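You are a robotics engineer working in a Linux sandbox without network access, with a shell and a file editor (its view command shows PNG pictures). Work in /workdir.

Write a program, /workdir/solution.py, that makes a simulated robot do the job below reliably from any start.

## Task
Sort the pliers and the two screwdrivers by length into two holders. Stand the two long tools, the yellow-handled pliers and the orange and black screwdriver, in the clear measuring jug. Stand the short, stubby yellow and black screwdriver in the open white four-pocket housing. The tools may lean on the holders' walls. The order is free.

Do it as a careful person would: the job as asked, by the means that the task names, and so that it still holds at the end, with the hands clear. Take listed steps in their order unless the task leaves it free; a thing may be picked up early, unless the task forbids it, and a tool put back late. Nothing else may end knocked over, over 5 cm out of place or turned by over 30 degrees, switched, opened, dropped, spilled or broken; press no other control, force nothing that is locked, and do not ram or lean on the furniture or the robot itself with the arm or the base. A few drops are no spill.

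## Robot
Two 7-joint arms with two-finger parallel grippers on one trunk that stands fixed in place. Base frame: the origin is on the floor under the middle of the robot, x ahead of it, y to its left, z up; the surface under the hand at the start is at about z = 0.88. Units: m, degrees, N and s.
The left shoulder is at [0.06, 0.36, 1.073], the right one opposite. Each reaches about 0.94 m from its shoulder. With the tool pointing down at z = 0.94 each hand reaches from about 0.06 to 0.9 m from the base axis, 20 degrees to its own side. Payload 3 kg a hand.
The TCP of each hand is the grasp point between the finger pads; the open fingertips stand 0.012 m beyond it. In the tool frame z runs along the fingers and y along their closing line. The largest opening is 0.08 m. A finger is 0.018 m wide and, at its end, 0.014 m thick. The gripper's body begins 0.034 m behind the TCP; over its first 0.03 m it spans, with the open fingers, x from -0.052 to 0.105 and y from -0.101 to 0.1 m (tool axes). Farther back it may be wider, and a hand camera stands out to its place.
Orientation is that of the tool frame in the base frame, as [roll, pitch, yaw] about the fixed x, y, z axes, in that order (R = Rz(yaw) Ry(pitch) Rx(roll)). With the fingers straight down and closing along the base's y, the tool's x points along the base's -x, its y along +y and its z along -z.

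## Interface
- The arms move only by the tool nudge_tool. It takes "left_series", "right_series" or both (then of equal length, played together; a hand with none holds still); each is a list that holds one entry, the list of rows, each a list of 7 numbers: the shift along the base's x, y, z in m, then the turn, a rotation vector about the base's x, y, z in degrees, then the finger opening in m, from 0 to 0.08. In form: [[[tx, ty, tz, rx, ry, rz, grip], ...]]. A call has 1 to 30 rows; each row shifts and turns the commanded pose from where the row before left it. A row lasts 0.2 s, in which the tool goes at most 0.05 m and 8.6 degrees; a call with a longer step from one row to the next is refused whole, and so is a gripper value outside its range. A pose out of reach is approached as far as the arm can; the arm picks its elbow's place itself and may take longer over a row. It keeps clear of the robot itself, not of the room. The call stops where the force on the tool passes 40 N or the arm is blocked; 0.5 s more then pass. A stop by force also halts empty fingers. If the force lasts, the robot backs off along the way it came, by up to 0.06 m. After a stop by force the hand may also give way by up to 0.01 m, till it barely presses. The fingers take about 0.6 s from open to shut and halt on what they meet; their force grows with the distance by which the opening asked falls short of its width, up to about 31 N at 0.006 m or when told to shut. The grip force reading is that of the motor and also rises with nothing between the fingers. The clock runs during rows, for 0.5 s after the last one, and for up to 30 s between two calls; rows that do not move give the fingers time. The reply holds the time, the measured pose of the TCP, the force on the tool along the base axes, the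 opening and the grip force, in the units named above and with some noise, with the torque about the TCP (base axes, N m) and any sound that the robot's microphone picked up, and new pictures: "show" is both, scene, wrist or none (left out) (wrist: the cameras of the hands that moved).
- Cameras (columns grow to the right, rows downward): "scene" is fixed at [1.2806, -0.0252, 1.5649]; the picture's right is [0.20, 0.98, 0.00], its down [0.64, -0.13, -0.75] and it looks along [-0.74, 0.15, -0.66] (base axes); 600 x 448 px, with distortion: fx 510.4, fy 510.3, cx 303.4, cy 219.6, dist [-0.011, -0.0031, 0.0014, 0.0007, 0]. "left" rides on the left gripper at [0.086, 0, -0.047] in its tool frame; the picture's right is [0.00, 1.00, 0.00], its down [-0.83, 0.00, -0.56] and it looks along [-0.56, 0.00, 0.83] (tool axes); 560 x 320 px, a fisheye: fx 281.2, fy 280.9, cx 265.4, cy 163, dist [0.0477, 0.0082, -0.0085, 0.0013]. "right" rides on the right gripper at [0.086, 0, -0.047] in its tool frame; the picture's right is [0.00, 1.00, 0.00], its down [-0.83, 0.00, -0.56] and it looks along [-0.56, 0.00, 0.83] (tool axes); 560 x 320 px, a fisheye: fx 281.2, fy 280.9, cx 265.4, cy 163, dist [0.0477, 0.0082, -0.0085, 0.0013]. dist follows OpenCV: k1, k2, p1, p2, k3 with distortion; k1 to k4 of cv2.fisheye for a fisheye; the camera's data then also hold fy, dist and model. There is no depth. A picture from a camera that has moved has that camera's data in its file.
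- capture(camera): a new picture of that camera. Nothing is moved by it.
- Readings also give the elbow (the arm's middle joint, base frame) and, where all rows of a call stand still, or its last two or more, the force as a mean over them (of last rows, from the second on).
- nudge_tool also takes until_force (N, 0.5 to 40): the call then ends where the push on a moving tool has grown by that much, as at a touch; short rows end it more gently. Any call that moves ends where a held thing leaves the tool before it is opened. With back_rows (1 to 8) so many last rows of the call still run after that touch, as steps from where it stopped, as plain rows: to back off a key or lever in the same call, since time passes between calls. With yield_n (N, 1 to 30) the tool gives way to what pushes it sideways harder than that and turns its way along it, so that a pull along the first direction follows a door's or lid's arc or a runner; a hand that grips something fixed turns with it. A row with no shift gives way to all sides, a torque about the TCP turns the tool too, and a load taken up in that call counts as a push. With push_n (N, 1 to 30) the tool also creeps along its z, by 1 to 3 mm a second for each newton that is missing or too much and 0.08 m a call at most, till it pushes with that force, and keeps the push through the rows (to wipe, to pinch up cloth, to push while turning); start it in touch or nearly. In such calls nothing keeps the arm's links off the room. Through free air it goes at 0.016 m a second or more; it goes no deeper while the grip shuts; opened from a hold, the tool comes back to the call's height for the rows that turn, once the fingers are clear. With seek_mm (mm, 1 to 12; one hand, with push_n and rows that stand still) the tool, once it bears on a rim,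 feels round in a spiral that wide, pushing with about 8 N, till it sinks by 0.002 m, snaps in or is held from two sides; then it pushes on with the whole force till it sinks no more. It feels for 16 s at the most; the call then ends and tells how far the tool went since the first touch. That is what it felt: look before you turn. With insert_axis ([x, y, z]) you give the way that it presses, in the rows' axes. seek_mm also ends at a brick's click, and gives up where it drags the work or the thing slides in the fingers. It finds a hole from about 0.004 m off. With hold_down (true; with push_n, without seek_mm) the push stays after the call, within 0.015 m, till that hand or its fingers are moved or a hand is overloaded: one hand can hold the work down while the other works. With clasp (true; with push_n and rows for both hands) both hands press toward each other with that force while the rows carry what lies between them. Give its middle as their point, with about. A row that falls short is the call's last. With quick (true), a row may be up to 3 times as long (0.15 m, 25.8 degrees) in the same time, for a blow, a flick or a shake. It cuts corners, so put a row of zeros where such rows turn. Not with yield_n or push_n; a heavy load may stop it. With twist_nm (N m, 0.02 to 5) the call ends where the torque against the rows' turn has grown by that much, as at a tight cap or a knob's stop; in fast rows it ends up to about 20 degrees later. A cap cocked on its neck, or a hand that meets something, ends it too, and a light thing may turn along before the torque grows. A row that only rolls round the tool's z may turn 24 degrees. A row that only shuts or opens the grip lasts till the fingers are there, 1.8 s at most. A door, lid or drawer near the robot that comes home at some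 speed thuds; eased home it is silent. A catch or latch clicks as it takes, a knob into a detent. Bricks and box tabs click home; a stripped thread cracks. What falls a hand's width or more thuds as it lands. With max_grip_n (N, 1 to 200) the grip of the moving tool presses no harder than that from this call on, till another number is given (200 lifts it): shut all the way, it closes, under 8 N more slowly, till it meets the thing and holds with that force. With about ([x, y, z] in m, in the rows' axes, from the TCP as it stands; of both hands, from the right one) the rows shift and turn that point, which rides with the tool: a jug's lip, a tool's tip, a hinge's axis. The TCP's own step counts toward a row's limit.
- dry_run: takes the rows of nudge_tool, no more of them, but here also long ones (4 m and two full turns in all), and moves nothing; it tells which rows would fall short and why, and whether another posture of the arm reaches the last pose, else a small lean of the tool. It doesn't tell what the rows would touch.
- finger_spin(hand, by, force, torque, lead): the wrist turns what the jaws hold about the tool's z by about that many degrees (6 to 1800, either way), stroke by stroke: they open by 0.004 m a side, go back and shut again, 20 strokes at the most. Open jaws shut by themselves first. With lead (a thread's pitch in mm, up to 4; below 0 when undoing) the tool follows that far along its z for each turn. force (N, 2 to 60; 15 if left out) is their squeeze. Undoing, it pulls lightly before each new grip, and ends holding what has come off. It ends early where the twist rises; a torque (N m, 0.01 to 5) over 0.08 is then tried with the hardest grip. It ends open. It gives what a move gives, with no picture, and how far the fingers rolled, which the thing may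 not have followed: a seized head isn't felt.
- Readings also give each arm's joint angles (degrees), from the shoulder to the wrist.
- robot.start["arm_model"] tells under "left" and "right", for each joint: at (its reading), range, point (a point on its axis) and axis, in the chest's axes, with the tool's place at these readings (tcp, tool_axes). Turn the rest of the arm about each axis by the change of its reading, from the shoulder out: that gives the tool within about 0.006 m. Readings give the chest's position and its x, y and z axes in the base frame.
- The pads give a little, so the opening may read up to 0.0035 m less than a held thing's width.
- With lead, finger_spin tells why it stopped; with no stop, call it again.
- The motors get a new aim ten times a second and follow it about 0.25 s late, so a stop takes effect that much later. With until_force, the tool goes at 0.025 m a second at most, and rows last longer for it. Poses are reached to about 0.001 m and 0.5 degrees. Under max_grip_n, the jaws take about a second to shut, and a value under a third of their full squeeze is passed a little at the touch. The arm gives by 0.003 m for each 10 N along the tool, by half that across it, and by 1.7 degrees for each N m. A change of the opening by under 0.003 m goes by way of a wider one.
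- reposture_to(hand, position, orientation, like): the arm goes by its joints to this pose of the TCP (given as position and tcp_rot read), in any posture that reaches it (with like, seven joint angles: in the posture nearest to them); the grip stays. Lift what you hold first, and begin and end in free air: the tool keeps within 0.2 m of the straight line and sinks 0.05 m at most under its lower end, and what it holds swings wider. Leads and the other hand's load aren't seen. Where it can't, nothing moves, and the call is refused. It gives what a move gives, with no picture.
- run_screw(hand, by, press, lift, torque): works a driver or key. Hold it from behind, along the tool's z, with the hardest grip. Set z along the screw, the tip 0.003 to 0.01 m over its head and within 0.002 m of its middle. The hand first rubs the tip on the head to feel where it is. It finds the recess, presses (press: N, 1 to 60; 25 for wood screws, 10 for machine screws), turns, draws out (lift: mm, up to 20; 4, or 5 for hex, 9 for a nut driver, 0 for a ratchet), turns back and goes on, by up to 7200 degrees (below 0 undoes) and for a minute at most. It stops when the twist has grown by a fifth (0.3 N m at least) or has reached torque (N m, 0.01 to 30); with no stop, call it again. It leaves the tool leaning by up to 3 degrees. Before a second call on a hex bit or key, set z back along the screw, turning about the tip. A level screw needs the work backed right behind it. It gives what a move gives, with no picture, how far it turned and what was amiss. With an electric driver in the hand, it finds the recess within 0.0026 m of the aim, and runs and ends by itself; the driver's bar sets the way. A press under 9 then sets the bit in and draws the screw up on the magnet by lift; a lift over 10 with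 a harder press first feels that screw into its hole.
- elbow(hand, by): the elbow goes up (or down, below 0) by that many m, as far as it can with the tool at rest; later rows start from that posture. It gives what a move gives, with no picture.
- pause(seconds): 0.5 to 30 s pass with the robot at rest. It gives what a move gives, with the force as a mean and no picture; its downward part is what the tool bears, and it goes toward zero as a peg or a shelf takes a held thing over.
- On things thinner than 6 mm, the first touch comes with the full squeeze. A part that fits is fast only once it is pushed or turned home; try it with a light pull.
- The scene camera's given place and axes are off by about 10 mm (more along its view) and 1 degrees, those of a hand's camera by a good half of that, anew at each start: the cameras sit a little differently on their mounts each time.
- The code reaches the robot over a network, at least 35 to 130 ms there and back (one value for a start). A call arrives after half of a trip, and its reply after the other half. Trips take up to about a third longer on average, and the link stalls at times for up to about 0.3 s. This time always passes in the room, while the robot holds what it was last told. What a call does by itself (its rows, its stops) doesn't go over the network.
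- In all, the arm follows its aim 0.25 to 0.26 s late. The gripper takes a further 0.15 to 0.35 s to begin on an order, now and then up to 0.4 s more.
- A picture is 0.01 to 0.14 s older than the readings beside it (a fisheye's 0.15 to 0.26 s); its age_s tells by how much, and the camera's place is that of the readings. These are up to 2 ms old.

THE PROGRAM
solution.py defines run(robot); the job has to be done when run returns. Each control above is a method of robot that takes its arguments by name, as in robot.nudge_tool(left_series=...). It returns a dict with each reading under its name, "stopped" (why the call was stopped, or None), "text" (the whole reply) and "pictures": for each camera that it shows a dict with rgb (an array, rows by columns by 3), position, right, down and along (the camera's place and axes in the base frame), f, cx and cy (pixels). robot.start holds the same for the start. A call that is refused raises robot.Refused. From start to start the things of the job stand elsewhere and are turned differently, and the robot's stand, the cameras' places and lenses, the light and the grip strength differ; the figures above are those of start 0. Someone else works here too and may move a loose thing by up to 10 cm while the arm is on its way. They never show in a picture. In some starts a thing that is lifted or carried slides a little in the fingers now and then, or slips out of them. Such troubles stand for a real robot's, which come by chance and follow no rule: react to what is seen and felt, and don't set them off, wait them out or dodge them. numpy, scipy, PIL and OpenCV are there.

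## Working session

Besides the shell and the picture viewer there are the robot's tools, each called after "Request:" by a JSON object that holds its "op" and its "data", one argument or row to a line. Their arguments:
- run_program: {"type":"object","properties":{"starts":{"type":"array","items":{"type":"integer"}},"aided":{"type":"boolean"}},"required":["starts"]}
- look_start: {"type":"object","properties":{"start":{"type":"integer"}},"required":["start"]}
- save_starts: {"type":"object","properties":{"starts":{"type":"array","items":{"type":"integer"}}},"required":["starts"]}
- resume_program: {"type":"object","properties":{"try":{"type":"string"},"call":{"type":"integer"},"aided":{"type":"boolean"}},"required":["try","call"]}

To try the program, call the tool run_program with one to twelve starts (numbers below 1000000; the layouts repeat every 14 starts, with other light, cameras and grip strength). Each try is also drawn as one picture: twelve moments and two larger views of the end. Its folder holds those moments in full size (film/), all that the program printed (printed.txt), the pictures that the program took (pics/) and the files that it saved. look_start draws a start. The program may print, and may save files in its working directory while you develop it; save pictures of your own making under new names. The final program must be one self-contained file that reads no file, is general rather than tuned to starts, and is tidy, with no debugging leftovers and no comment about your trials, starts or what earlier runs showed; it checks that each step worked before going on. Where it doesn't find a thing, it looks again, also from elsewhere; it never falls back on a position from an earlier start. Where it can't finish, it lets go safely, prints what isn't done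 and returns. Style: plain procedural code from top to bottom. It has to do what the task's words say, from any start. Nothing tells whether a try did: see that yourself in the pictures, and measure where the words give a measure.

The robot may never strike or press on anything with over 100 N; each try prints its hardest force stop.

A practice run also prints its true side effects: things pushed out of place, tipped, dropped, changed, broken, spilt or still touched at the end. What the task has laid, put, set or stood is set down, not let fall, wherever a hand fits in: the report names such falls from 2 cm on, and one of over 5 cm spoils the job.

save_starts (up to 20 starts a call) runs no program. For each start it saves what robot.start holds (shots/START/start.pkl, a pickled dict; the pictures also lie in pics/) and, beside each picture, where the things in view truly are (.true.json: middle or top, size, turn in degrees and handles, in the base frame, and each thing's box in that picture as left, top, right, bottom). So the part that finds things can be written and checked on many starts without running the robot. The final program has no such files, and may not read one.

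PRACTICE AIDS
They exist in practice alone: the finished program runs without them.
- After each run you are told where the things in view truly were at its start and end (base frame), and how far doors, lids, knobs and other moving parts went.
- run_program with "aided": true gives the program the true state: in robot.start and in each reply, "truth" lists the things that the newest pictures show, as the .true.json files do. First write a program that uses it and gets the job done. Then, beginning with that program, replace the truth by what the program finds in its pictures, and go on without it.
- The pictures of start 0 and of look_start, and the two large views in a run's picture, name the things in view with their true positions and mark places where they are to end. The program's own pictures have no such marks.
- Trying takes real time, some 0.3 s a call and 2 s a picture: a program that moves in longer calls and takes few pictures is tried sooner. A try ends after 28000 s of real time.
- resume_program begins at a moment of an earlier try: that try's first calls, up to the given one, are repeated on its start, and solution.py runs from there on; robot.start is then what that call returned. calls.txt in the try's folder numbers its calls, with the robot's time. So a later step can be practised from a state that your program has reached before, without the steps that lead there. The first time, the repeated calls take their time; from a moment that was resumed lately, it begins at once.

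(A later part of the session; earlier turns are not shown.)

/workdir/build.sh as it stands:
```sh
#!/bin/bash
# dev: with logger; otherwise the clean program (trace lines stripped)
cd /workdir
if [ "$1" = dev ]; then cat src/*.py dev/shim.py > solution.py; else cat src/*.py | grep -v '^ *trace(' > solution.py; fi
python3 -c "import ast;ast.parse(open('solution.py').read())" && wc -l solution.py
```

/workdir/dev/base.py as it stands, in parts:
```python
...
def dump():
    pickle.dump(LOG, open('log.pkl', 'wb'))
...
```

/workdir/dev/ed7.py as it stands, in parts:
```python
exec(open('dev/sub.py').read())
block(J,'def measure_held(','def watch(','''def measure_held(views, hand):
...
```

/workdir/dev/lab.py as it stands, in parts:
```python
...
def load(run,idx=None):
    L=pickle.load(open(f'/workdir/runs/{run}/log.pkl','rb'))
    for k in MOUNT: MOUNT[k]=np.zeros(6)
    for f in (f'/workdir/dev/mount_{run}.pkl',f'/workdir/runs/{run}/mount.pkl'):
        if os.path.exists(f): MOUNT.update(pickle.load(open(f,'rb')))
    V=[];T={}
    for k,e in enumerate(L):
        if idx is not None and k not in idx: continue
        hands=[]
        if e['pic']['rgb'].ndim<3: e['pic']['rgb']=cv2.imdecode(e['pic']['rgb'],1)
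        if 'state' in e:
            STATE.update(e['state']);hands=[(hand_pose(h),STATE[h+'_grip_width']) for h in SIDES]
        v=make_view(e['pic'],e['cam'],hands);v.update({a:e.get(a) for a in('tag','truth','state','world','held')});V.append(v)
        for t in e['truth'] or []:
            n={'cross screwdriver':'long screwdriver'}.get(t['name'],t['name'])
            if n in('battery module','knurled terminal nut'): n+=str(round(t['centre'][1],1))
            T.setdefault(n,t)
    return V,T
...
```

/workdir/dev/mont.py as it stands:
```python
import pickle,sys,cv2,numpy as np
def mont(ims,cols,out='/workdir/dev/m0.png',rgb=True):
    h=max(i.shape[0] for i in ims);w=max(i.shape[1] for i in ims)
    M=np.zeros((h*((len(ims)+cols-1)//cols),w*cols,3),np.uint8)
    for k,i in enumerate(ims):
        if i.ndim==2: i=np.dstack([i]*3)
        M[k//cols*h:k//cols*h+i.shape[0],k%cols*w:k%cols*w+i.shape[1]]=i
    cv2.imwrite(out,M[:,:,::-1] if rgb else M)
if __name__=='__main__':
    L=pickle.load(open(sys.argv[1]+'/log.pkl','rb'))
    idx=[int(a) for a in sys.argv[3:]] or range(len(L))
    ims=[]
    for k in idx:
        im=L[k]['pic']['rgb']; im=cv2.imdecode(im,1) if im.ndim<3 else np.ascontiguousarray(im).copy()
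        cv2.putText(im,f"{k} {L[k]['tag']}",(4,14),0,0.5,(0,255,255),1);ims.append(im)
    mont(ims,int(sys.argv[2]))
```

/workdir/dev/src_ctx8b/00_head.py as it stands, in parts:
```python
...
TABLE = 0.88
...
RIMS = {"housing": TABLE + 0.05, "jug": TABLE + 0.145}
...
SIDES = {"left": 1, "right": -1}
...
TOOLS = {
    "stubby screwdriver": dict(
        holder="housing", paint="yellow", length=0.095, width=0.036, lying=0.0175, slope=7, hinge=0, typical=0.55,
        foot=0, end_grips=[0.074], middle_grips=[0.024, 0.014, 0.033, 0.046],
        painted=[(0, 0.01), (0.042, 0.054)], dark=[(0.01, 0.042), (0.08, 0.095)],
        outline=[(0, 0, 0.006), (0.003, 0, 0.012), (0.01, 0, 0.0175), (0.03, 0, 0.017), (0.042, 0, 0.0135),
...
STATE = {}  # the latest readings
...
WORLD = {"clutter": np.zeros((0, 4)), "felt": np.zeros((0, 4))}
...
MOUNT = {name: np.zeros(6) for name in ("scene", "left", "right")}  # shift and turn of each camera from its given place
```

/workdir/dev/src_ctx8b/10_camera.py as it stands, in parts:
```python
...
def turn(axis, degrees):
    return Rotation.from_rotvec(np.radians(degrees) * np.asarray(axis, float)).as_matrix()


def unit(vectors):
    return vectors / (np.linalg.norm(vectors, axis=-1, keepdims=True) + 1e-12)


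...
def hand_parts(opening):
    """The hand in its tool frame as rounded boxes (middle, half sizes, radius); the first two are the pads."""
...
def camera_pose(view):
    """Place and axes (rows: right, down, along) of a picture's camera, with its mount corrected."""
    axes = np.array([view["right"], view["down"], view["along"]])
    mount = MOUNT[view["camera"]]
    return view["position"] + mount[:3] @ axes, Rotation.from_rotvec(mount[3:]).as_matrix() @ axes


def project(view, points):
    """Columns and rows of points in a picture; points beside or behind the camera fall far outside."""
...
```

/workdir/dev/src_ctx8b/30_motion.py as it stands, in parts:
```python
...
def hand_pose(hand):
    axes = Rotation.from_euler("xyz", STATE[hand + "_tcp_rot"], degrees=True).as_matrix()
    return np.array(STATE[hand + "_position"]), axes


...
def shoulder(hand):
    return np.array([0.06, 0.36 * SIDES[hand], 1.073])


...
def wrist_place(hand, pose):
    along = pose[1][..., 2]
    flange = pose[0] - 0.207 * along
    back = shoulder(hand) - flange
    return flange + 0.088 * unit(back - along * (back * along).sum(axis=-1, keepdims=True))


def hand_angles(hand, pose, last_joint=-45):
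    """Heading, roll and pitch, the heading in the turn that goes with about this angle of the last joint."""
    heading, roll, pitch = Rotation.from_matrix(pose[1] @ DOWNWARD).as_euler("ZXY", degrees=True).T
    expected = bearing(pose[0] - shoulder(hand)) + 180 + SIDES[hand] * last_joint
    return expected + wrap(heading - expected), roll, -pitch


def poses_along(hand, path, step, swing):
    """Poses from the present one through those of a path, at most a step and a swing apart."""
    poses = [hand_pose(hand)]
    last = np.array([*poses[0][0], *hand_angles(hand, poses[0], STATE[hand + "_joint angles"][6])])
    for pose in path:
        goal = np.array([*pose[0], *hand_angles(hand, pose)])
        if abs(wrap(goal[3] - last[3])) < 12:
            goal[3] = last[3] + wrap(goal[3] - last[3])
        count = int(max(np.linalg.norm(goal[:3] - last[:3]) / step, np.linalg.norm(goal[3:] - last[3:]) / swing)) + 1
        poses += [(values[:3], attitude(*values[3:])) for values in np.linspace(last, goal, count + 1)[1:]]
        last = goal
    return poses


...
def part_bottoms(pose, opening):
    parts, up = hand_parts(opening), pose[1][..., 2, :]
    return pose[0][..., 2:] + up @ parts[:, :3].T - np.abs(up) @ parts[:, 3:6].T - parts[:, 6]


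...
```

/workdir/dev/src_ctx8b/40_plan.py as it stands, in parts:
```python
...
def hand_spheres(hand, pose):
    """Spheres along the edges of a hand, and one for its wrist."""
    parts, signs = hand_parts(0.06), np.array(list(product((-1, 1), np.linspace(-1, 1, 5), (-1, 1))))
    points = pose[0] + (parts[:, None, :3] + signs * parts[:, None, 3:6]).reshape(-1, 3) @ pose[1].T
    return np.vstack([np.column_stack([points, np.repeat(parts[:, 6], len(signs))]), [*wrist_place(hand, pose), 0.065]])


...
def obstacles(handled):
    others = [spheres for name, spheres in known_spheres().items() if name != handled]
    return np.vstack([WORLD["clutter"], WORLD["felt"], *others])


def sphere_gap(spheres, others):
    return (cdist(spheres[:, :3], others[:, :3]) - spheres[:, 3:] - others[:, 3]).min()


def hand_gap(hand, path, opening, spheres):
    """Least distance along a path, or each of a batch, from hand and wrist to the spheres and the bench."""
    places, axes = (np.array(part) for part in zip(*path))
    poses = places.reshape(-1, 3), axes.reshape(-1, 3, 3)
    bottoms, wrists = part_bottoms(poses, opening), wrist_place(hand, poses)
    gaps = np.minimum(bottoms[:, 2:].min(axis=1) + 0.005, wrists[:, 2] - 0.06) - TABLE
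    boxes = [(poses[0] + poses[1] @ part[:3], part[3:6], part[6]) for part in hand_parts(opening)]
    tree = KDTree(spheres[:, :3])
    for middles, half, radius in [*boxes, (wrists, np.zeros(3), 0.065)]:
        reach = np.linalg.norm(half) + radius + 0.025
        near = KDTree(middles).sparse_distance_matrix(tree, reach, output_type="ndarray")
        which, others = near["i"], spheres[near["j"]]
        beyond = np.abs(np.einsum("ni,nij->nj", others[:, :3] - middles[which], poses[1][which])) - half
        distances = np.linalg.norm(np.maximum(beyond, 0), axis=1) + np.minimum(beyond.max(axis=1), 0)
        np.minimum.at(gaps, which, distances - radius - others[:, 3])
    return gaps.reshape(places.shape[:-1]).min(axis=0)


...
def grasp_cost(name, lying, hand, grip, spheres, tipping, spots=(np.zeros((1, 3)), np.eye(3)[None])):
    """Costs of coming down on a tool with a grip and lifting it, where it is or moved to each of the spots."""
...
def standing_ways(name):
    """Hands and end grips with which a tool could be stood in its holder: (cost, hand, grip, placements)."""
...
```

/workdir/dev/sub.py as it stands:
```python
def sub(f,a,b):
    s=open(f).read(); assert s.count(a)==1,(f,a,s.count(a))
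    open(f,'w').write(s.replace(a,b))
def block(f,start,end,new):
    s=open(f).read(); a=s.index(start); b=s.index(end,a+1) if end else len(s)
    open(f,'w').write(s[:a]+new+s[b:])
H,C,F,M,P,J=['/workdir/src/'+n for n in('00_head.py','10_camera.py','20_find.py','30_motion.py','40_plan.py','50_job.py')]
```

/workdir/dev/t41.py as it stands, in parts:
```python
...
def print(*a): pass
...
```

```bash
cd /workdir && cat > dev/jugtime.py <<'E'
import sys,glob,json,os,cv2,numpy as np
def strip(run,xy,half=55,zoom=2.2):
    fs=sorted(glob.glob(f'runs/{run}/film/*.png'))
    j=json.load(open(f'runs/{run}/pics/000_scene.json'))
    d=np.array([*xy,0.94])-j['position'];c=np.array([j['right'],j['down'],j['along']])@d
    u,v=j['cx']+j['f']*c[0]/c[2],j['cy']+j['f']*c[1]/c[2]
    items=[(os.path.basename(f)[:-4],f) for f in sorted(glob.glob(f'runs/{run}/pics/*scene.png'))]+[(os.path.basename(f)[3:-4],f) for f in fs]
    out=[]
    for t,f in items:
        im=cv2.imread(f)
        M=np.array([[zoom,0,zoom*(half-u)],[0,zoom,zoom*(half-v)]])
        im=cv2.warpAffine(im,M,(int(2*half*zoom),)*2,flags=cv2.INTER_CUBIC)
        n=im.shape[0]
        for k in (n//4,n//2,3*n//4): cv2.line(im,(k,0),(k,8),(0,0,255),1);cv2.line(im,(k,n-9),(k,n),(0,0,255),1);cv2.circle(im,(k,3*n//4),1,(0,0,255),-1)
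        cv2.putText(im,t,(3,22),0,0.5,(0,255,255),1);out.append(im)
    while len(out)%7: out.append(0*out[0])
    return np.vstack([np.hstack(out[i:i+7]) for i in range(0,len(out),7)])
cv2.imwrite('dev/jt178.png',strip('051_start178',(0.641,0.124)))
cv2.imwrite('dev/jt177.png',strip('051_start177',(0.839,0.152)))
E
python3 dev/jugtime.py; awk '$4=="capture"{n++; printf "%s:c%s@%s ", n+2,$1,$2}' runs/051_start178/calls.txt | head -c 2500; echo; ls runs/051_start178/pics | grep png | sed -n 1,60p | tr '\n' ' '
```

```text
3:c6@9.7 4:c8@12.2 5:c10@14.8 6:c12@18.3 7:c15@24.6 8:c17@27.8 9:c21@33.4 10:c23@36.0 11:c25@38.5 12:c27@42.0 13:c30@48.2 14:c32@51.7 15:c35@53.9 16:c43@78.0 17:c47@85.0 18:c58@103.5 19:c68@118.0 20:c72@125.0 21:c80@142.3 22:c81@142.4 23:c82@142.5 24:c87@150.6 25:c88@150.7 26:c89@150.8 27:c94@158.5 28:c101@163.7 29:c106@171.2 30:c112@184.0 31:c116@190.8 32:c124@207.2 33:c125@207.2 34:c126@207.3 35:c136@226.4 36:c141@237.5 37:c143@240.0 38:c145@242.4 39:c147@245.9 40:c150@252.2 41:c152@255.5 42:c156@261.2 43:c158@263.7 44:c160@266.1 45:c162@269.6 46:c165@276.0 47:c167@279.3 48:c170@281.4 49:c176@309.3 50:c180@316.6 51:c189@338.1 52:c190@338.2 53:c191@338.3 54:c195@347.8 55:c196@347.9 56:c197@348.1 57:c202@354.8 58:c207@361.6 59:c210@365.1 60:c217@373.6 61:c221@380.6 62:c232@397.8 63:c239@409.2 64:c242@415.3 65:c251@436.4 66:c252@436.5 67:c253@436.6 68:c257@447.9 69:c258@448.0 70:c259@448.1 71:c264@454.8 72:c270@465.9 73:c274@471.3 74:c276@475.5 75:c278@478.0 76:c280@480.5 77:c282@484.0 78:c285@490.2 79:c287@493.5 80:c291@499.0 81:c293@501.5 82:c295@504.0 83:c297@507.5 84:c300@513.8 85:c302@517.1 86:c305@519.3 
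000_left.png 000_right.png 000_scene.png 007_left.png 010_left.png 012_left.png 015_left.png 019_left.png 021_left.png 026_right.png 029_right.png 031_right.png 034_right.png 038_right.png 040_right.png 044_scene.png 054_right.png 059_right.png 073_right.png 085_right.png 090_right.png 100_left.png 101_right.png 102_scene.png 108_left.png 109_right.png 110_scene.png 115_left.png 123_right.png 129_scene.png 136_right.png 140_right.png 150_left.png 151_right.png 152_scene.png 163_right.png 169_left.png 171_left.png 173_left.png 175_left.png 179_left.png 181_left.png 185_right.png 187_right.png 190_right.png 192_right.png 195_right.png 197_right.png 201_scene.png 208_left.png 212_left.png 223_right.png 224_left.png 225_scene.png 229_right.png 230_left.png 231_scene.png 236_right.png 241_left.png 244_scene.png 
```

View /workdir/dev/jt178.png

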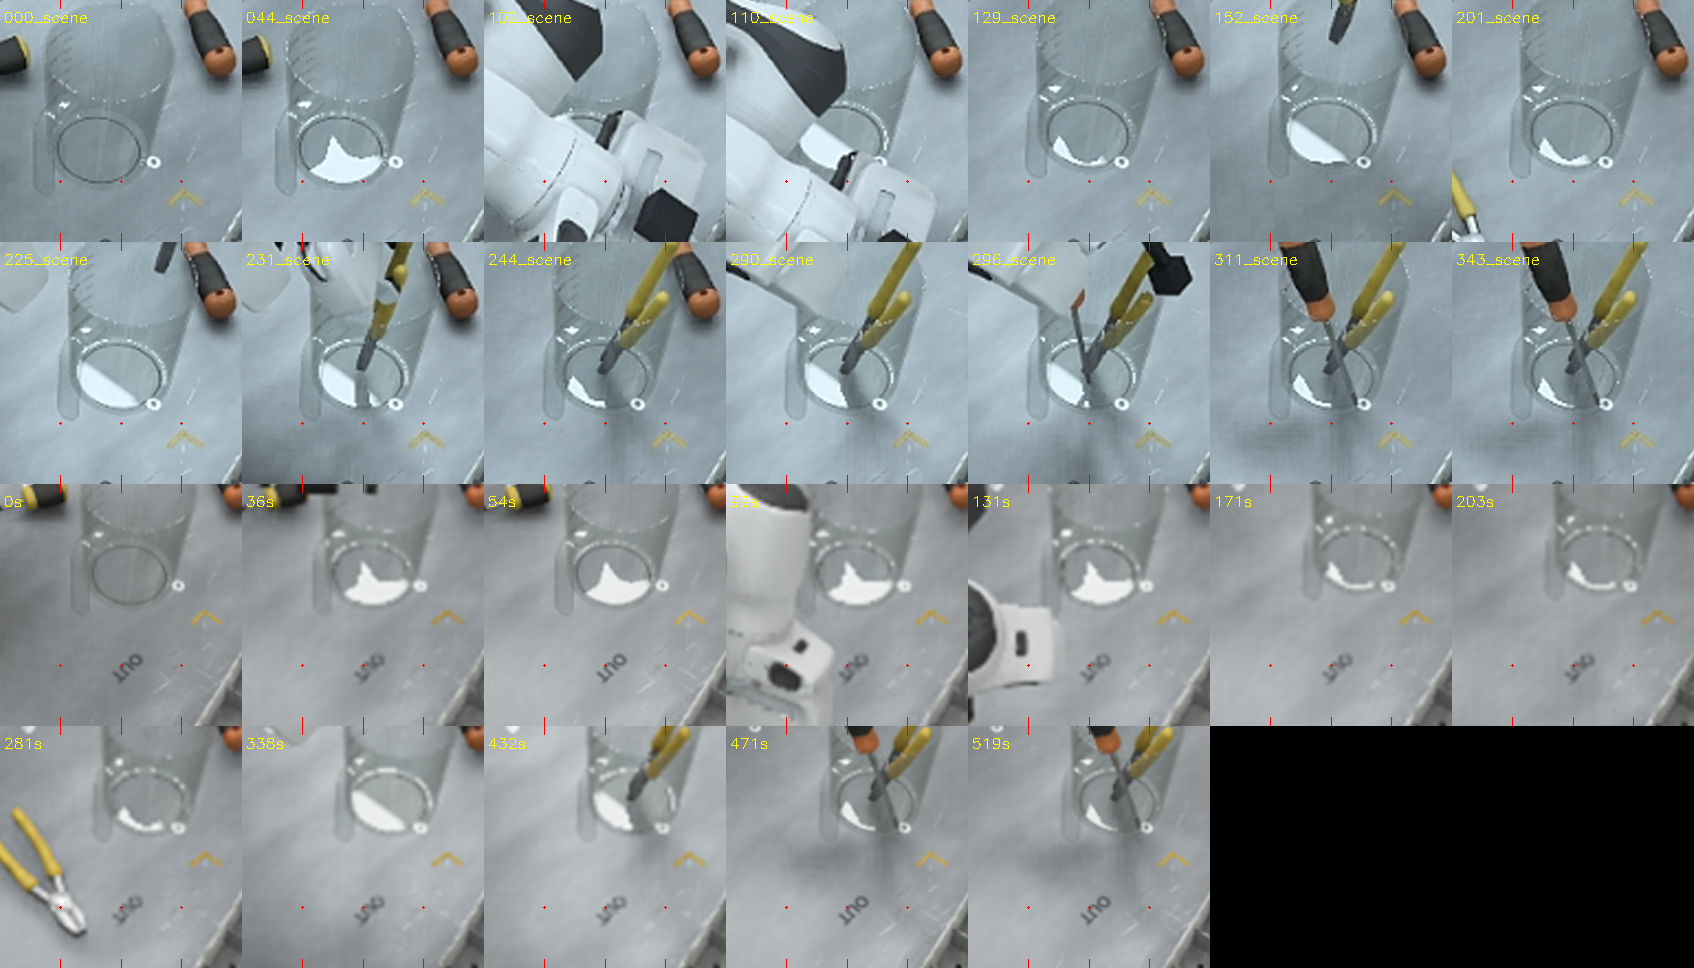

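```bash
cd /workdir; sed -n 68,95p runs/051_start178/calls.txt | tr '\n' ';'; echo; python3 - <<'E'
import cv2,numpy as np,json
r='runs/051_start178/pics/'
a=[cv2.imread(r+n+'.png') for n in('100_left','108_left','102_scene','110_scene')]
top=np.hstack([cv2.resize(x,(700,400)) for x in a[:2]]);bot=np.hstack([cv2.resize(x,(700,523)) for x in a[2:]])
cv2.imwrite('dev/m178.png',np.vstack([top,bot]))
for n in('090_right','100_left','101_right','108_left','109_right'):
    j=json.load(open(r+n+'.json'));print(n,j['position'],j['along'],j['right'])
E
```

```text
68 118.0 s capture;69 122.2 s nudge_tool;70 123.8 s nudge_tool;71 125.0 s nudge_tool;72 125.0 s capture;73 126.9 s nudge_tool;74 130.9 s nudge_tool;75 131.1 s dry_run;76 136.4 s nudge_tool;77 138.4 s nudge_tool;78 138.4 s dry_run;79 142.2 s nudge_tool;80 142.3 s capture;81 142.4 s capture;82 142.5 s capture;83 143.9 s nudge_tool;84 146.5 s nudge_tool;85 148.9 s nudge_tool;86 150.5 s nudge_tool;87 150.6 s capture;88 150.7 s capture;89 150.8 s capture;90 152.9 s nudge_tool;91 154.7 s nudge_tool;92 156.7 s nudge_tool;93 158.5 s nudge_tool;94 158.5 s capture;95 158.6 s dry_run;
090_right [0.6792, -0.1308, 0.9848] [0.0177, -0.0209, -0.9996] [-0.7058, -0.7084, 0.0023]
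100_left [0.7386, 0.3518, 1.1492] [0.3094, -0.7733, -0.5535] [0.9282, 0.3721, -0.0011]
101_right [0.78, -0.0308, 0.9657] [0.9232, 0.3732, 0.0921] [-0.3748, 0.927, 0.0007]
108_left [0.7384, 0.3521, 1.1492] [0.3099, -0.7731, -0.5534] [0.928, 0.3725, -0.0009]
109_right [0.7803, -0.0339, 0.9138] [0.9213, 0.3784, 0.09] [-0.3797, 0.9251, -0.0026]
```

View /workdir/dev/m178.png

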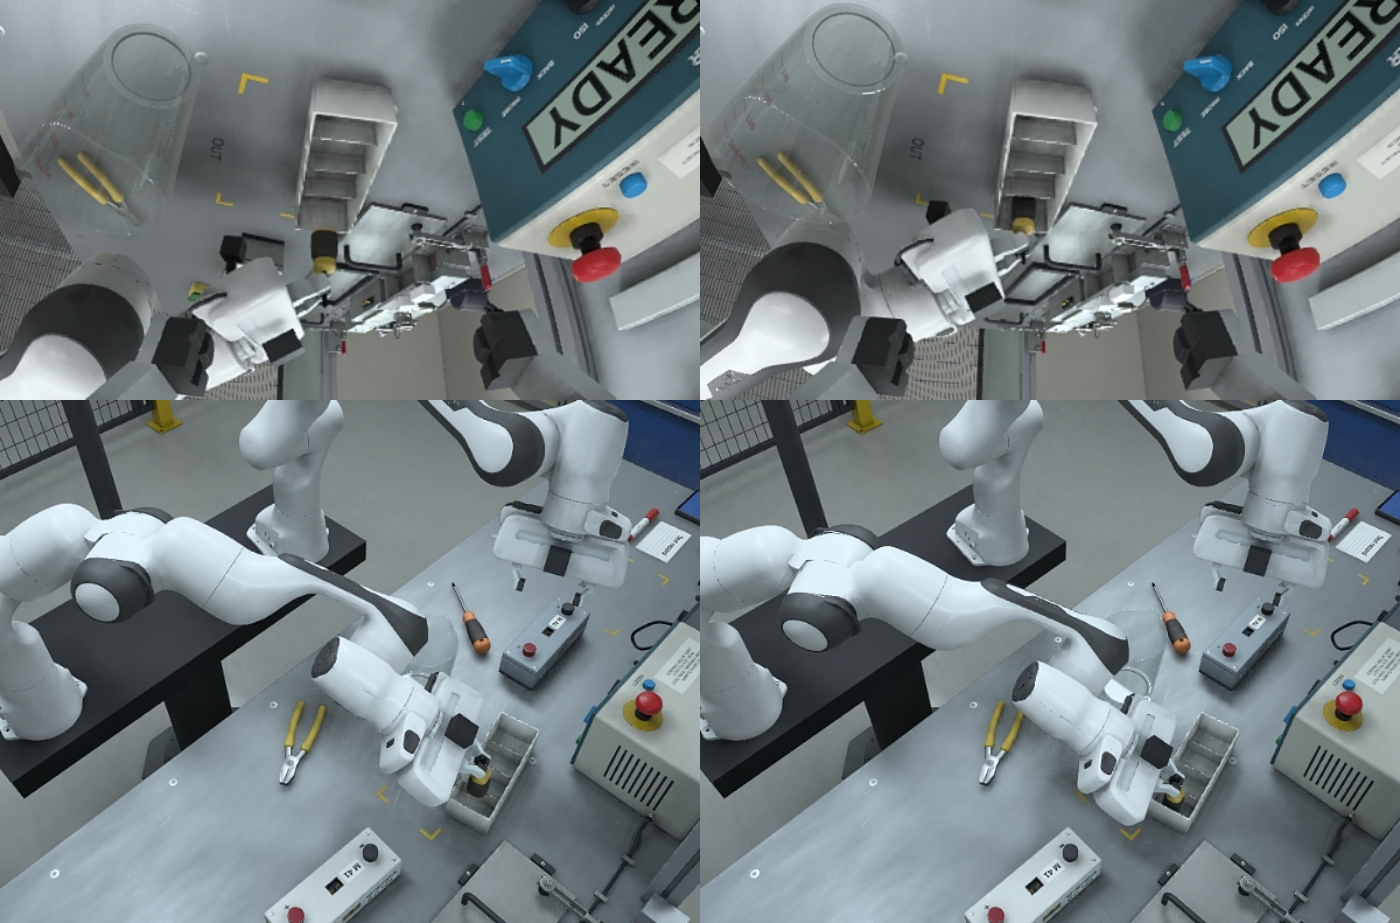

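```bash
cd /workdir; python3 - <<'E'
import pickle,glob,numpy as np
f=sorted(glob.glob('shots/*/start.pkl'))[0];s=pickle.load(open(f,'rb'))
import json
m=s['arm_model']
for h in m:
    print(h,json.dumps(m[h],default=lambda a:np.asarray(a).tolist())[:1500])
E
ls runs/*/log.pkl | sed 's/_start.*//' | sort | uniq -c | tail -22
```

```text
left {"at": [4.2, -21.02, 6.19, 122.6, 2.26, 78.32, 9.53], "range": [[-164.0, 164.0], [-99.0, 99.0], [-164.0, 164.0], [6.0, 174.0], [-164.0, 164.0], [-33.0, 179.0], [-209.0, 119.0]], "point": [[0.06, 0.36, 0.0], [0.06, 0.36, 0.0], [-0.0531, 0.3683, 0.295], [0.0227, 0.3538, 0.3244], [0.4094, 0.2857, 0.3274], [0.4094, 0.2857, 0.3274], [0.4962, 0.2711, 0.2204]], "axis": [[0.0, 0.0, -1.0], [0.0733, 0.9973, 0.0], [0.3578, -0.0263, -0.9334], [0.1732, 0.9841, 0.0386], [-0.9658, 0.162, 0.2025], [0.1654, 0.9862, 0.0], [0.0, 0.0, 1.0]], "slides": [false, false, false, false, false, false, false], "tcp": [0.4962, 0.2711, 0.1204], "tool_axes": [[-1.0, -0.0001, 0.0], [-0.0001, 1.0, 0.0], [0.0, 0.0, -1.0]]}
right {"at": [16.32, 8.45, 5.05, 100.57, -0.78, 71.01, 21.57], "range": [[-164.0, 164.0], [-99.0, 99.0], [-164.0, 164.0], [6.0, 174.0], [-164.0, 164.0], [-33.0, 179.0], [-209.0, 119.0]], "point": [[0.06, -0.36, 0.0], [0.06, -0.36, 0.0], [0.1046, -0.3469, 0.3126], [0.1805, -0.3171, 0.3005], [0.5436, -0.1748, 0.2535], [0.5436, -0.1748, 0.2535], [0.6254, -0.1425, 0.1465]], "axis": [[0.0, 0.0, 1.0], [-0.281, 0.9597, 0.0], [0.141, 0.0413, 0.9891], [-0.3635, 0.9315, 0.0129], [0.8793, 0.3477, -0.3254], [-0.3677, 0.93, 0.0], [0.0, 0.0, -1.0]], "slides": [false, false, false, false, false, false, false], "tcp": [0.6254, -0.1424, 0.0465], "tool_axes": [[-1.0, 0.0, 0.0], [0.0, 1.0, 0.0], [0.0, 0.0, -1.0]]}
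      1 runs/002
      1 runs/003
      1 runs/005
      1 runs/006
     12 runs/007
      1 runs/008
      2 runs/012
      4 runs/015
      3 runs/022
      4 runs/023
      1 runs/025
      1 runs/026
      8 runs/027
     12 runs/028
     12 runs/036
      2 runs/037
     12 runs/038
     12 runs/042
     12 runs/047
      1 runs/048
      1 runs/049
```

```bash
cd /workdir && cat > dev/fk.py <<'E'
exec(open('/workdir/dev/lab.py').read())
AM=pickle.load(open(sorted(glob.glob('/workdir/shots/*/start.pkl'))[0],'rb'))['arm_model']
def fk(hand,q,chest=(0,0,1.0731)):
    m=AM[hand];P=np.array(m['point']+[m['tcp']],float);A=np.array(m['axis'],float)
    for i in range(7):
        R=turn(unit(A[i]),q[i]-m['at'][i]);P[i+1:]=P[i]+(P[i+1:]-P[i])@R.T;A[i+1:]=A[i+1:]@R.T
    return P+chest,A
def states(runs):
    for d in runs:
        L=pickle.load(open(d+'/log.pkl','rb'))
        for k,e in enumerate(L): yield d,k,e
E
python3 - <<'E'
exec(open('/workdir/dev/fk.py').read())
out={'left':[],'right':[]}
for d,k,e in states(sorted(glob.glob('runs/047_start15[0-7]'))):
    if e['cam']=='scene' and e['held']:
        h=list(e['held'])[0]
        if len(out[h])>=4 or any(d==o[0] for o in out[h]): continue
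        s=e['state'];P,A=fk(h,s[h+'_joint angles']);P+=np.array(s[h+'_position'])-P[-1]
        for kk in MOUNT: MOUNT[kk]=pickle.load(open(d+'/mount.pkl','rb'))[kk]
        v=dict(e['pic'],camera='scene');v['position']=np.array(v['position']);v['dist']=np.array(v['dist'])
        im=cv2.imdecode(e['pic']['rgb'],1)[...,::-1].copy()
        u0,v0=project(v,P[5][None])
        if not(60<u0[0]<540 and 50<v0[0]<400): continue
        z=1.7;M=np.array([[z,0,180-z*u0[0]],[0,z,180-z*v0[0]]]);im=cv2.warpAffine(im,M,(360,360))
        for c,r,col in((P[5],0.055,(0,255,0)),(P[5]+0.082*A[5],0.05,(0,0,255)),(P[5]-0.082*A[5],0.01,(255,0,0))):
            u,w=project(v,c[None]);cv2.circle(im,(int(z*u[0]+M[0,2]),int(z*w[0]+M[1,2])),int(z*r*v['f']/((c-v['position'])@v['along'])),col,1)
        cv2.putText(im,h,(5,20),0,0.7,(0,255,255),2);out[h].append((d,im))
rows=[np.hstack([o[1] for o in out[h]]+[np.zeros((360,360,3),np.uint8)]*(4-len(out[h]))) for h in out]
cv2.imwrite('dev/fkov.png',np.vstack(rows))
E
```

```text
(no output)
```

View /workdir/dev/fkov.png

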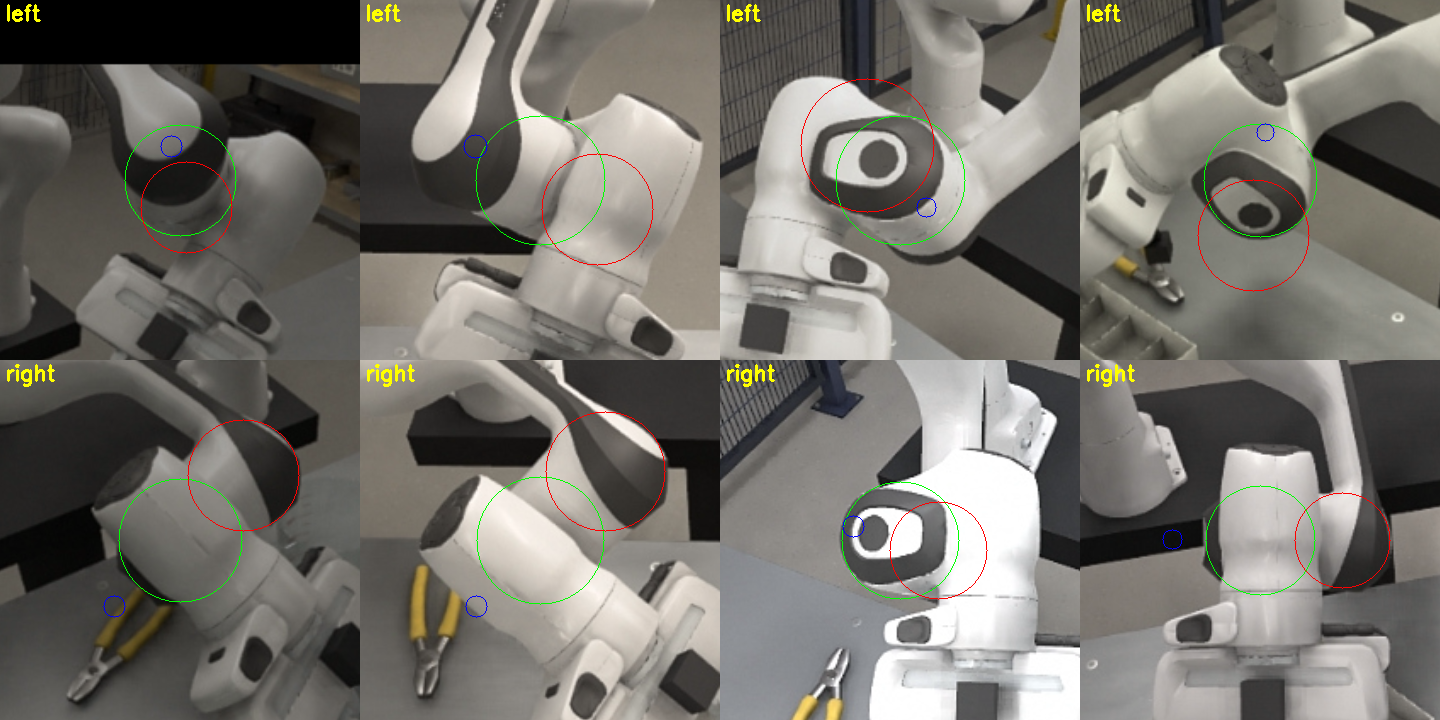

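```bash
cd /workdir && cat > dev/bulge.py <<'E'
exec(open('/workdir/dev/fk.py').read())
rows=[]
for d,k,e in states(sorted(sum((glob.glob(f'runs/{r}_start*') for r in('036','038','042','047')),[]))):
    s=e['state'];STATE.update(s)
    for h in SIDES:
        pose=hand_pose(h)
        if pose[0][2]>1.13 or (e['cam']!=h): continue
        rows.append((d,k,h,pose,s[h+'_joint angles'],dict(e['world']),dict(e['held'])))
pickle.dump(rows,open('dev/lowstates.pkl','wb'));print(len(rows))
E
python3 dev/bulge.py; cat > dev/bulge2.py <<'E'
exec(open('/workdir/dev/fk.py').read())
rows=pickle.load(open('dev/lowstates.pkl','rb'))
def m0(hand,pose):
    along=pose[1][:,2];fl=pose[0]-0.207*along;w=wrist_place(hand,pose);b=unit(w-fl)
    return w,w-SIDES[hand]*0.082*np.cross(along,b)
def m1(hand,pose,drop):
    along=pose[1][:,2];fl=pose[0]-0.207*along
    back=shoulder(hand)+drop*Z-fl;b=unit(back-along*(back@along));w=fl+0.088*b
    return w,w-SIDES[hand]*0.082*np.cross(along,b)
E={};close=[]
for d,k,h,pose,q,W,held in rows:
    P,A=fk(h,q);P+=pose[0]-P[-1];w=P[5];b=w-SIDES[h]*0.082*A[5]
    for n,m in [('m0',m0(h,pose))]+[(f'up{x}',m1(h,pose,x)) for x in(-0.1,0.05,0.1,0.15,0.2,0.3)]:
        E.setdefault(n,[]).append((np.linalg.norm(m[0]-w),np.linalg.norm(m[1]-b),m[1][2]-b[2]))
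    WORLD.clear();WORLD.update(W)
    if 'jug' not in W: continue
    o=obstacles(held[h][0] if h in held else None)
    g=sphere_gap(np.array([[*b,0.05]]),o);gw=sphere_gap(np.array([[*w,0.055]]),o);gm=sphere_gap(np.array([[*m0(h,pose)[1],0.05]]),o)
    if min(g,gw,gm)<0.025 or b[2]-0.05<TABLE+0.04: close.append((d[5:],int(d.split('start')[1])%14,k,h,held.get(h,[''])[0][:6],round(g*1000),round(gw*1000),round(gm*1000),round(b[2]-0.05-TABLE,3),q[4],q[5]))
for n,e in E.items():
    e=np.array(e)*1000;print(n,'wrist',np.percentile(e[:,0],[50,90,99]).round(),'bulge',np.percentile(e[:,1],[50,90,99]).round(),'dz',np.percentile(e[:,2],[1,50,99]).round())
for c in close: print(*c)
E
python3 dev/bulge2.py
```

```text
992
m0 wrist [ 30.  62. 142.] bulge [ 41.  85. 194.] dz [-77.  -5.  34.]
up-0.1 wrist [ 34.  69. 143.] bulge [ 47.  95. 196.] dz [-79.  -7.  31.]
up0.05 wrist [ 27.  59. 141.] bulge [ 37.  80. 193.] dz [-77.  -4.  36.]
up0.1 wrist [ 25.  57. 140.] bulge [ 34.  78. 191.] dz [-78.  -3.  39.]
up0.15 wrist [ 23.  54. 138.] bulge [ 32.  74. 189.] dz [-80.  -2.  42.]
up0.2 wrist [ 21.  52. 134.] bulge [ 29.  71. 183.] dz [-80.  -1.  49.]
up0.3 wrist [ 17.  50. 136.] bulge [ 23.  68. 186.] dz [-78.  -0.  65.]
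036_start118 6 51 left  156 142 157 0.038 14.9 12.1
036_start122 10 50 right stubby 26 81 -9 0.094 -39.3 15.8
038_start128 2 22 left stubby 126 108 120 0.036 -6.7 8.9
038_start136 10 33 left stubby 1 49 -11 0.146 -53.4 67.1
042_start139 13 43 left  51 116 -17 0.111 -73.1 40.0
042_start144 4 14 left  76 86 -13 0.105 -87.8 16.6
042_start144 4 16 left stubby 235 153 15 0.268 138.6 -25.6
042_start144 4 19 left stubby 186 106 10 0.204 137.2 -20.7
047_start150 10 22 right stubby 5 22 -6 0.148 36.9 3.2
047_start161 7 34 right stubby 119 116 120 0.036 -0.8 -8.9
```

```bash
cd /workdir && cp -r src dev/src_ctx9a && cat > dev/ways.py <<'E'
import sys,glob,pickle
import numpy as np
src=sys.argv[1]
for f in sorted(glob.glob(src+'/*.py')): exec(compile(open(f).read(),f,'exec'))
rows=pickle.load(open('dev/lowstates.pkl','rb'));W={}
for d,k,h,pose,q,w,held in rows:
    if d[5:8] in('042','047') and all(n in w for n in(*TOOLS,*RIMS)): W.setdefault(int(d.split('start')[1])%14,w)
for L in sorted(W):
    WORLD.clear();WORLD.update(W[L]);line=f'L{L:2d}'
    for name in TOOLS:
        ways=sorted(standing_ways(name),key=lambda w:w[0]);sp=obstacles(name)
        direct=min([c+grasp_cost(name,WORLD[name],h,g,sp,True)[0] for c,h,g,_ in ways],default=np.inf)
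        best={h:min([w[0] for w in ways if w[1]==h],default=np.inf) for h in SIDES}
        line+=f" | {name[:4]} l{best['left']:4.1f} r{best['right']:4.1f} d{direct:4.1f}"
    print(line,flush=True)
E
python3 - <<'E'
exec(open('dev/sub.py').read())
sub(M,'''def hand_angles(hand''','''def wrist_balls(hand, pose):
    """Middles and radii of two balls, about the wrist and about the forearm's end at its inner side."""
    wrist = wrist_place(hand, pose)
    inward = SIDES[hand] * unit(np.cross(wrist - pose[0], pose[1][..., 2]))
    return (wrist, 0.065), (wrist + 0.082 * inward, 0.055)


def hand_angles(hand''')
sub(P,'''"""Spheres along the edges of a hand, and one for its wrist."""''','''"""Spheres along the edges of a hand, and two for its wrist."""''')
sub(P,'''    return np.vstack([np.column_stack([points, np.repeat(parts[:, 6], len(signs))]), [*wrist_place(hand, pose), 0.065]])
''','''    wrist = [(*middle, radius) for middle, radius in wrist_balls(hand, pose)]
    return np.vstack([np.column_stack([points, np.repeat(parts[:, 6], len(signs))]), wrist])
''')
sub(P,'''    bottoms, wrists = part_bottoms(poses, opening), wrist_place(hand, poses)
    gaps = np.minimum(bottoms[:, 2:].min(axis=1) + 0.005, wrists[:, 2] - 0.06) - TABLE
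    boxes = [(poses[0] + poses[1] @ part[:3], part[3:6], part[6]) for part in hand_parts(opening)]
    tree = KDTree(spheres[:, :3])
    for middles, half, radius in [*boxes, (wrists, np.zeros(3), 0.065)]:
''','''    boxes = [(poses[0] + poses[1] @ part[:3], part[3:6], part[6]) for part in hand_parts(opening)]
    balls = [(middles, np.zeros(3), radius) for middles, radius in wrist_balls(hand, poses)]
    bottoms = [*part_bottoms(poses, opening).T[2:], *(middles[:, 2] - radius for middles, _, radius in balls)]
    gaps, tree = np.min(bottoms, axis=0) + 0.005 - TABLE, KDTree(spheres[:, :3])
    for middles, half, radius in boxes + balls:
''')
E
(python3 dev/ways.py dev/src_ctx9a > dev/ways_old.txt 2>&1 &  python3 dev/ways.py src > dev/ways_new.txt 2>&1; wait); paste -d'\n' dev/ways_old.txt dev/ways_new.txt
python3 - <<'E'
exec(open('/workdir/dev/fk.py').read())
rows=pickle.load(open('dev/lowstates.pkl','rb'));e={h:[] for h in SIDES}
for d,k,h,pose,q,W,held in rows:
    P,A=fk(h,q);P+=pose[0]-P[-1];e[h].append(np.linalg.norm(wrist_balls(h,pose)[1][0]-(P[5]-SIDES[h]*0.082*A[5])))
print({h:np.median(v) for h,v in e.items()})
E
```

```text
L 0 | stub l 0.4 r 0.4 d 2.1 | plie l 2.0 r 3.5 d inf | long l 0.6 r 0.9 d inf
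L 0 | stub l 0.4 r 0.4 d 2.1 | plie l 2.0 r 3.5 d inf | long l 0.6 r 0.9 d inf
L 1 | stub l 0.4 r 0.3 d 5.1 | plie l 2.1 r 3.1 d inf | long l 0.7 r 0.7 d inf
L 1 | stub l 0.4 r 0.3 d 5.6 | plie l 2.1 r 3.1 d inf | long l 0.7 r 0.7 d inf
L 2 | stub l 1.8 r 0.4 d inf | plie l 2.4 r 3.1 d inf | long l 0.8 r 0.8 d 5.5
L 2 | stub l 1.8 r 0.4 d inf | plie l 2.4 r 3.1 d inf | long l 0.8 r 0.8 d 5.5
L 3 | stub l 0.4 r 0.4 d inf | plie l 4.1 r inf d inf | long l 0.9 r inf d 3.4
L 3 | stub l 0.4 r 0.4 d inf | plie l 4.1 r inf d inf | long l 0.9 r inf d 3.4
L 4 | stub l 0.4 r 0.3 d 3.9 | plie l 2.0 r 3.6 d 4.7 | long l 0.6 r 0.7 d 6.8
L 4 | stub l 0.4 r 0.3 d inf | plie l 2.0 r 3.6 d 4.7 | long l 0.6 r 0.7 d 6.8
L 5 | stub l 0.4 r 0.3 d inf | plie l 2.4 r 2.2 d inf | long l 0.6 r 0.7 d inf
L 5 | stub l 0.4 r 0.3 d inf | plie l 2.4 r 2.2 d inf | long l 0.6 r 0.7 d inf
L 6 | stub l 0.4 r 0.3 d 2.3 | plie l 2.5 r 3.4 d 3.4 | long l 0.7 r 0.8 d 0.8
L 6 | stub l 0.4 r 0.3 d 2.3 | plie l 2.5 r 3.4 d 3.4 | long l 0.7 r 0.8 d 0.8
L 7 | stub l 0.4 r 0.4 d 0.7 | plie l 2.0 r 4.0 d inf | long l 0.6 r 0.9 d inf
L 7 | stub l 0.4 r 0.4 d 0.7 | plie l 2.0 r 4.0 d inf | long l 0.6 r 0.9 d inf
L 8 | stub l 0.4 r 0.4 d 0.4 | plie l 2.2 r 2.2 d inf | long l 0.6 r 0.7 d inf
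L 8 | stub l 0.4 r 0.4 d 0.4 | plie l 2.2 r 2.2 d inf | long l 0.6 r 0.7 d inf
L 9 | stub l 0.4 r 0.4 d 2.5 | plie l 2.4 r 5.0 d 8.4 | long l 0.6 r 1.6 d 0.6
L 9 | stub l 0.4 r 0.4 d 2.5 | plie l 2.4 r 5.0 d 8.4 | long l 0.6 r 1.6 d 0.6
L10 | stub l 4.9 r 0.5 d inf | plie l 2.2 r 2.1 d 2.1 | long l 0.5 r 0.7 d inf
L10 | stub l 4.9 r 0.6 d inf | plie l 2.2 r 2.1 d 2.1 | long l 0.5 r 0.7 d inf
L11 | stub l 0.4 r 0.3 d inf | plie l 2.3 r 3.2 d 6.4 | long l 0.7 r 0.8 d 0.7
L11 | stub l 0.4 r 0.3 d inf | plie l 2.3 r 3.2 d 6.4 | long l 0.7 r 0.8 d 0.7
L12 | stub l 0.3 r 0.3 d inf | plie l 2.4 r 5.1 d inf | long l 0.6 r 1.1 d 1.7
L12 | stub l 0.3 r 0.3 d inf | plie l 2.4 r 5.1 d inf | long l 0.6 r 1.1 d 1.7
L13 | stub l 0.3 r 0.3 d 0.3 | plie l 3.4 r15.3 d17.6 | long l 0.7 r 3.7 d 4.5
L13 | stub l 0.3 r 0.3 d 0.3 | plie l 3.4 r15.3 d17.6 | long l 0.7 r 3.7 d 4.5
{'left': np.float64(0.04412174456853532), 'right': np.float64(0.03328917690592276)}
```

```bash
cd /workdir; python3 - <<'E'
import cv2,numpy as np
im=cv2.imread('dev/jt177.png');n=242
cv2.imwrite('dev/jt177b.png',np.hstack([im[0:n,5*n:7*n],im[n:2*n,0:4*n]]))
E
awk '$2>335 && $2<440 && $4!="dry_run"{printf "%s@%s%s ", $1,$2,($4=="capture"?"P":"")}' runs/051_start177/calls.txt; echo; ls runs/051_start177/pics | grep png | awk -F_ '$1>=222 && $1<=282' | tr '\n' ' '
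```

```text
196@352.5 197@354.6 198@354.7P 199@358.8 200@360.5 201@361.4 202@361.5P 203@363.5 204@367.5 206@372.7 207@374.1 209@378.6 210@381.9 211@382.0P 212@384.3 213@384.4P 214@386.9 215@387.0P 216@390.4 217@390.4P 218@395.0 219@396.5 220@396.6P 221@399.8 222@399.8P 224@401.9 225@405.5 226@408.8 227@408.9P 228@411.3 229@411.3P 230@413.7 231@413.8P 232@417.1 233@417.2P 234@421.8 235@423.3 236@423.4P 237@426.7 238@426.8P 240@428.8 241@428.9P 
222_right.png 225_scene.png 232_left.png 236_left.png 246_left.png 248_left.png 250_left.png 252_left.png 256_left.png 258_left.png 263_right.png 265_right.png 267_right.png 270_right.png 273_right.png 275_right.png 278_scene.png 
```

View /workdir/dev/jt177b.png

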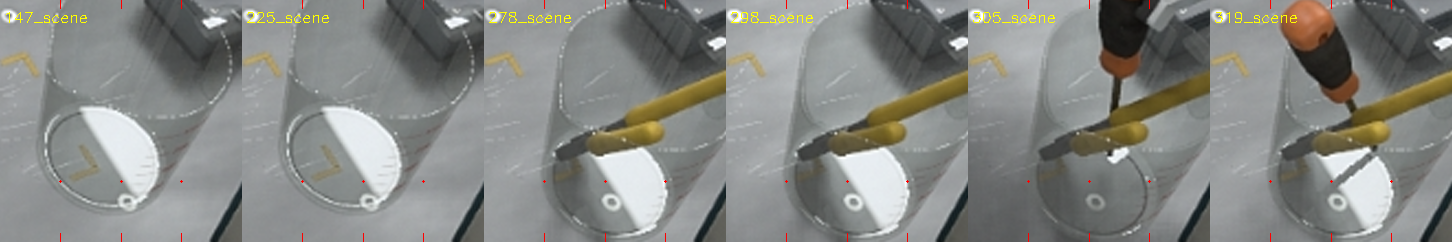

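```bash
cd /workdir; ./build.sh dev
```

```text
1618 solution.py
```

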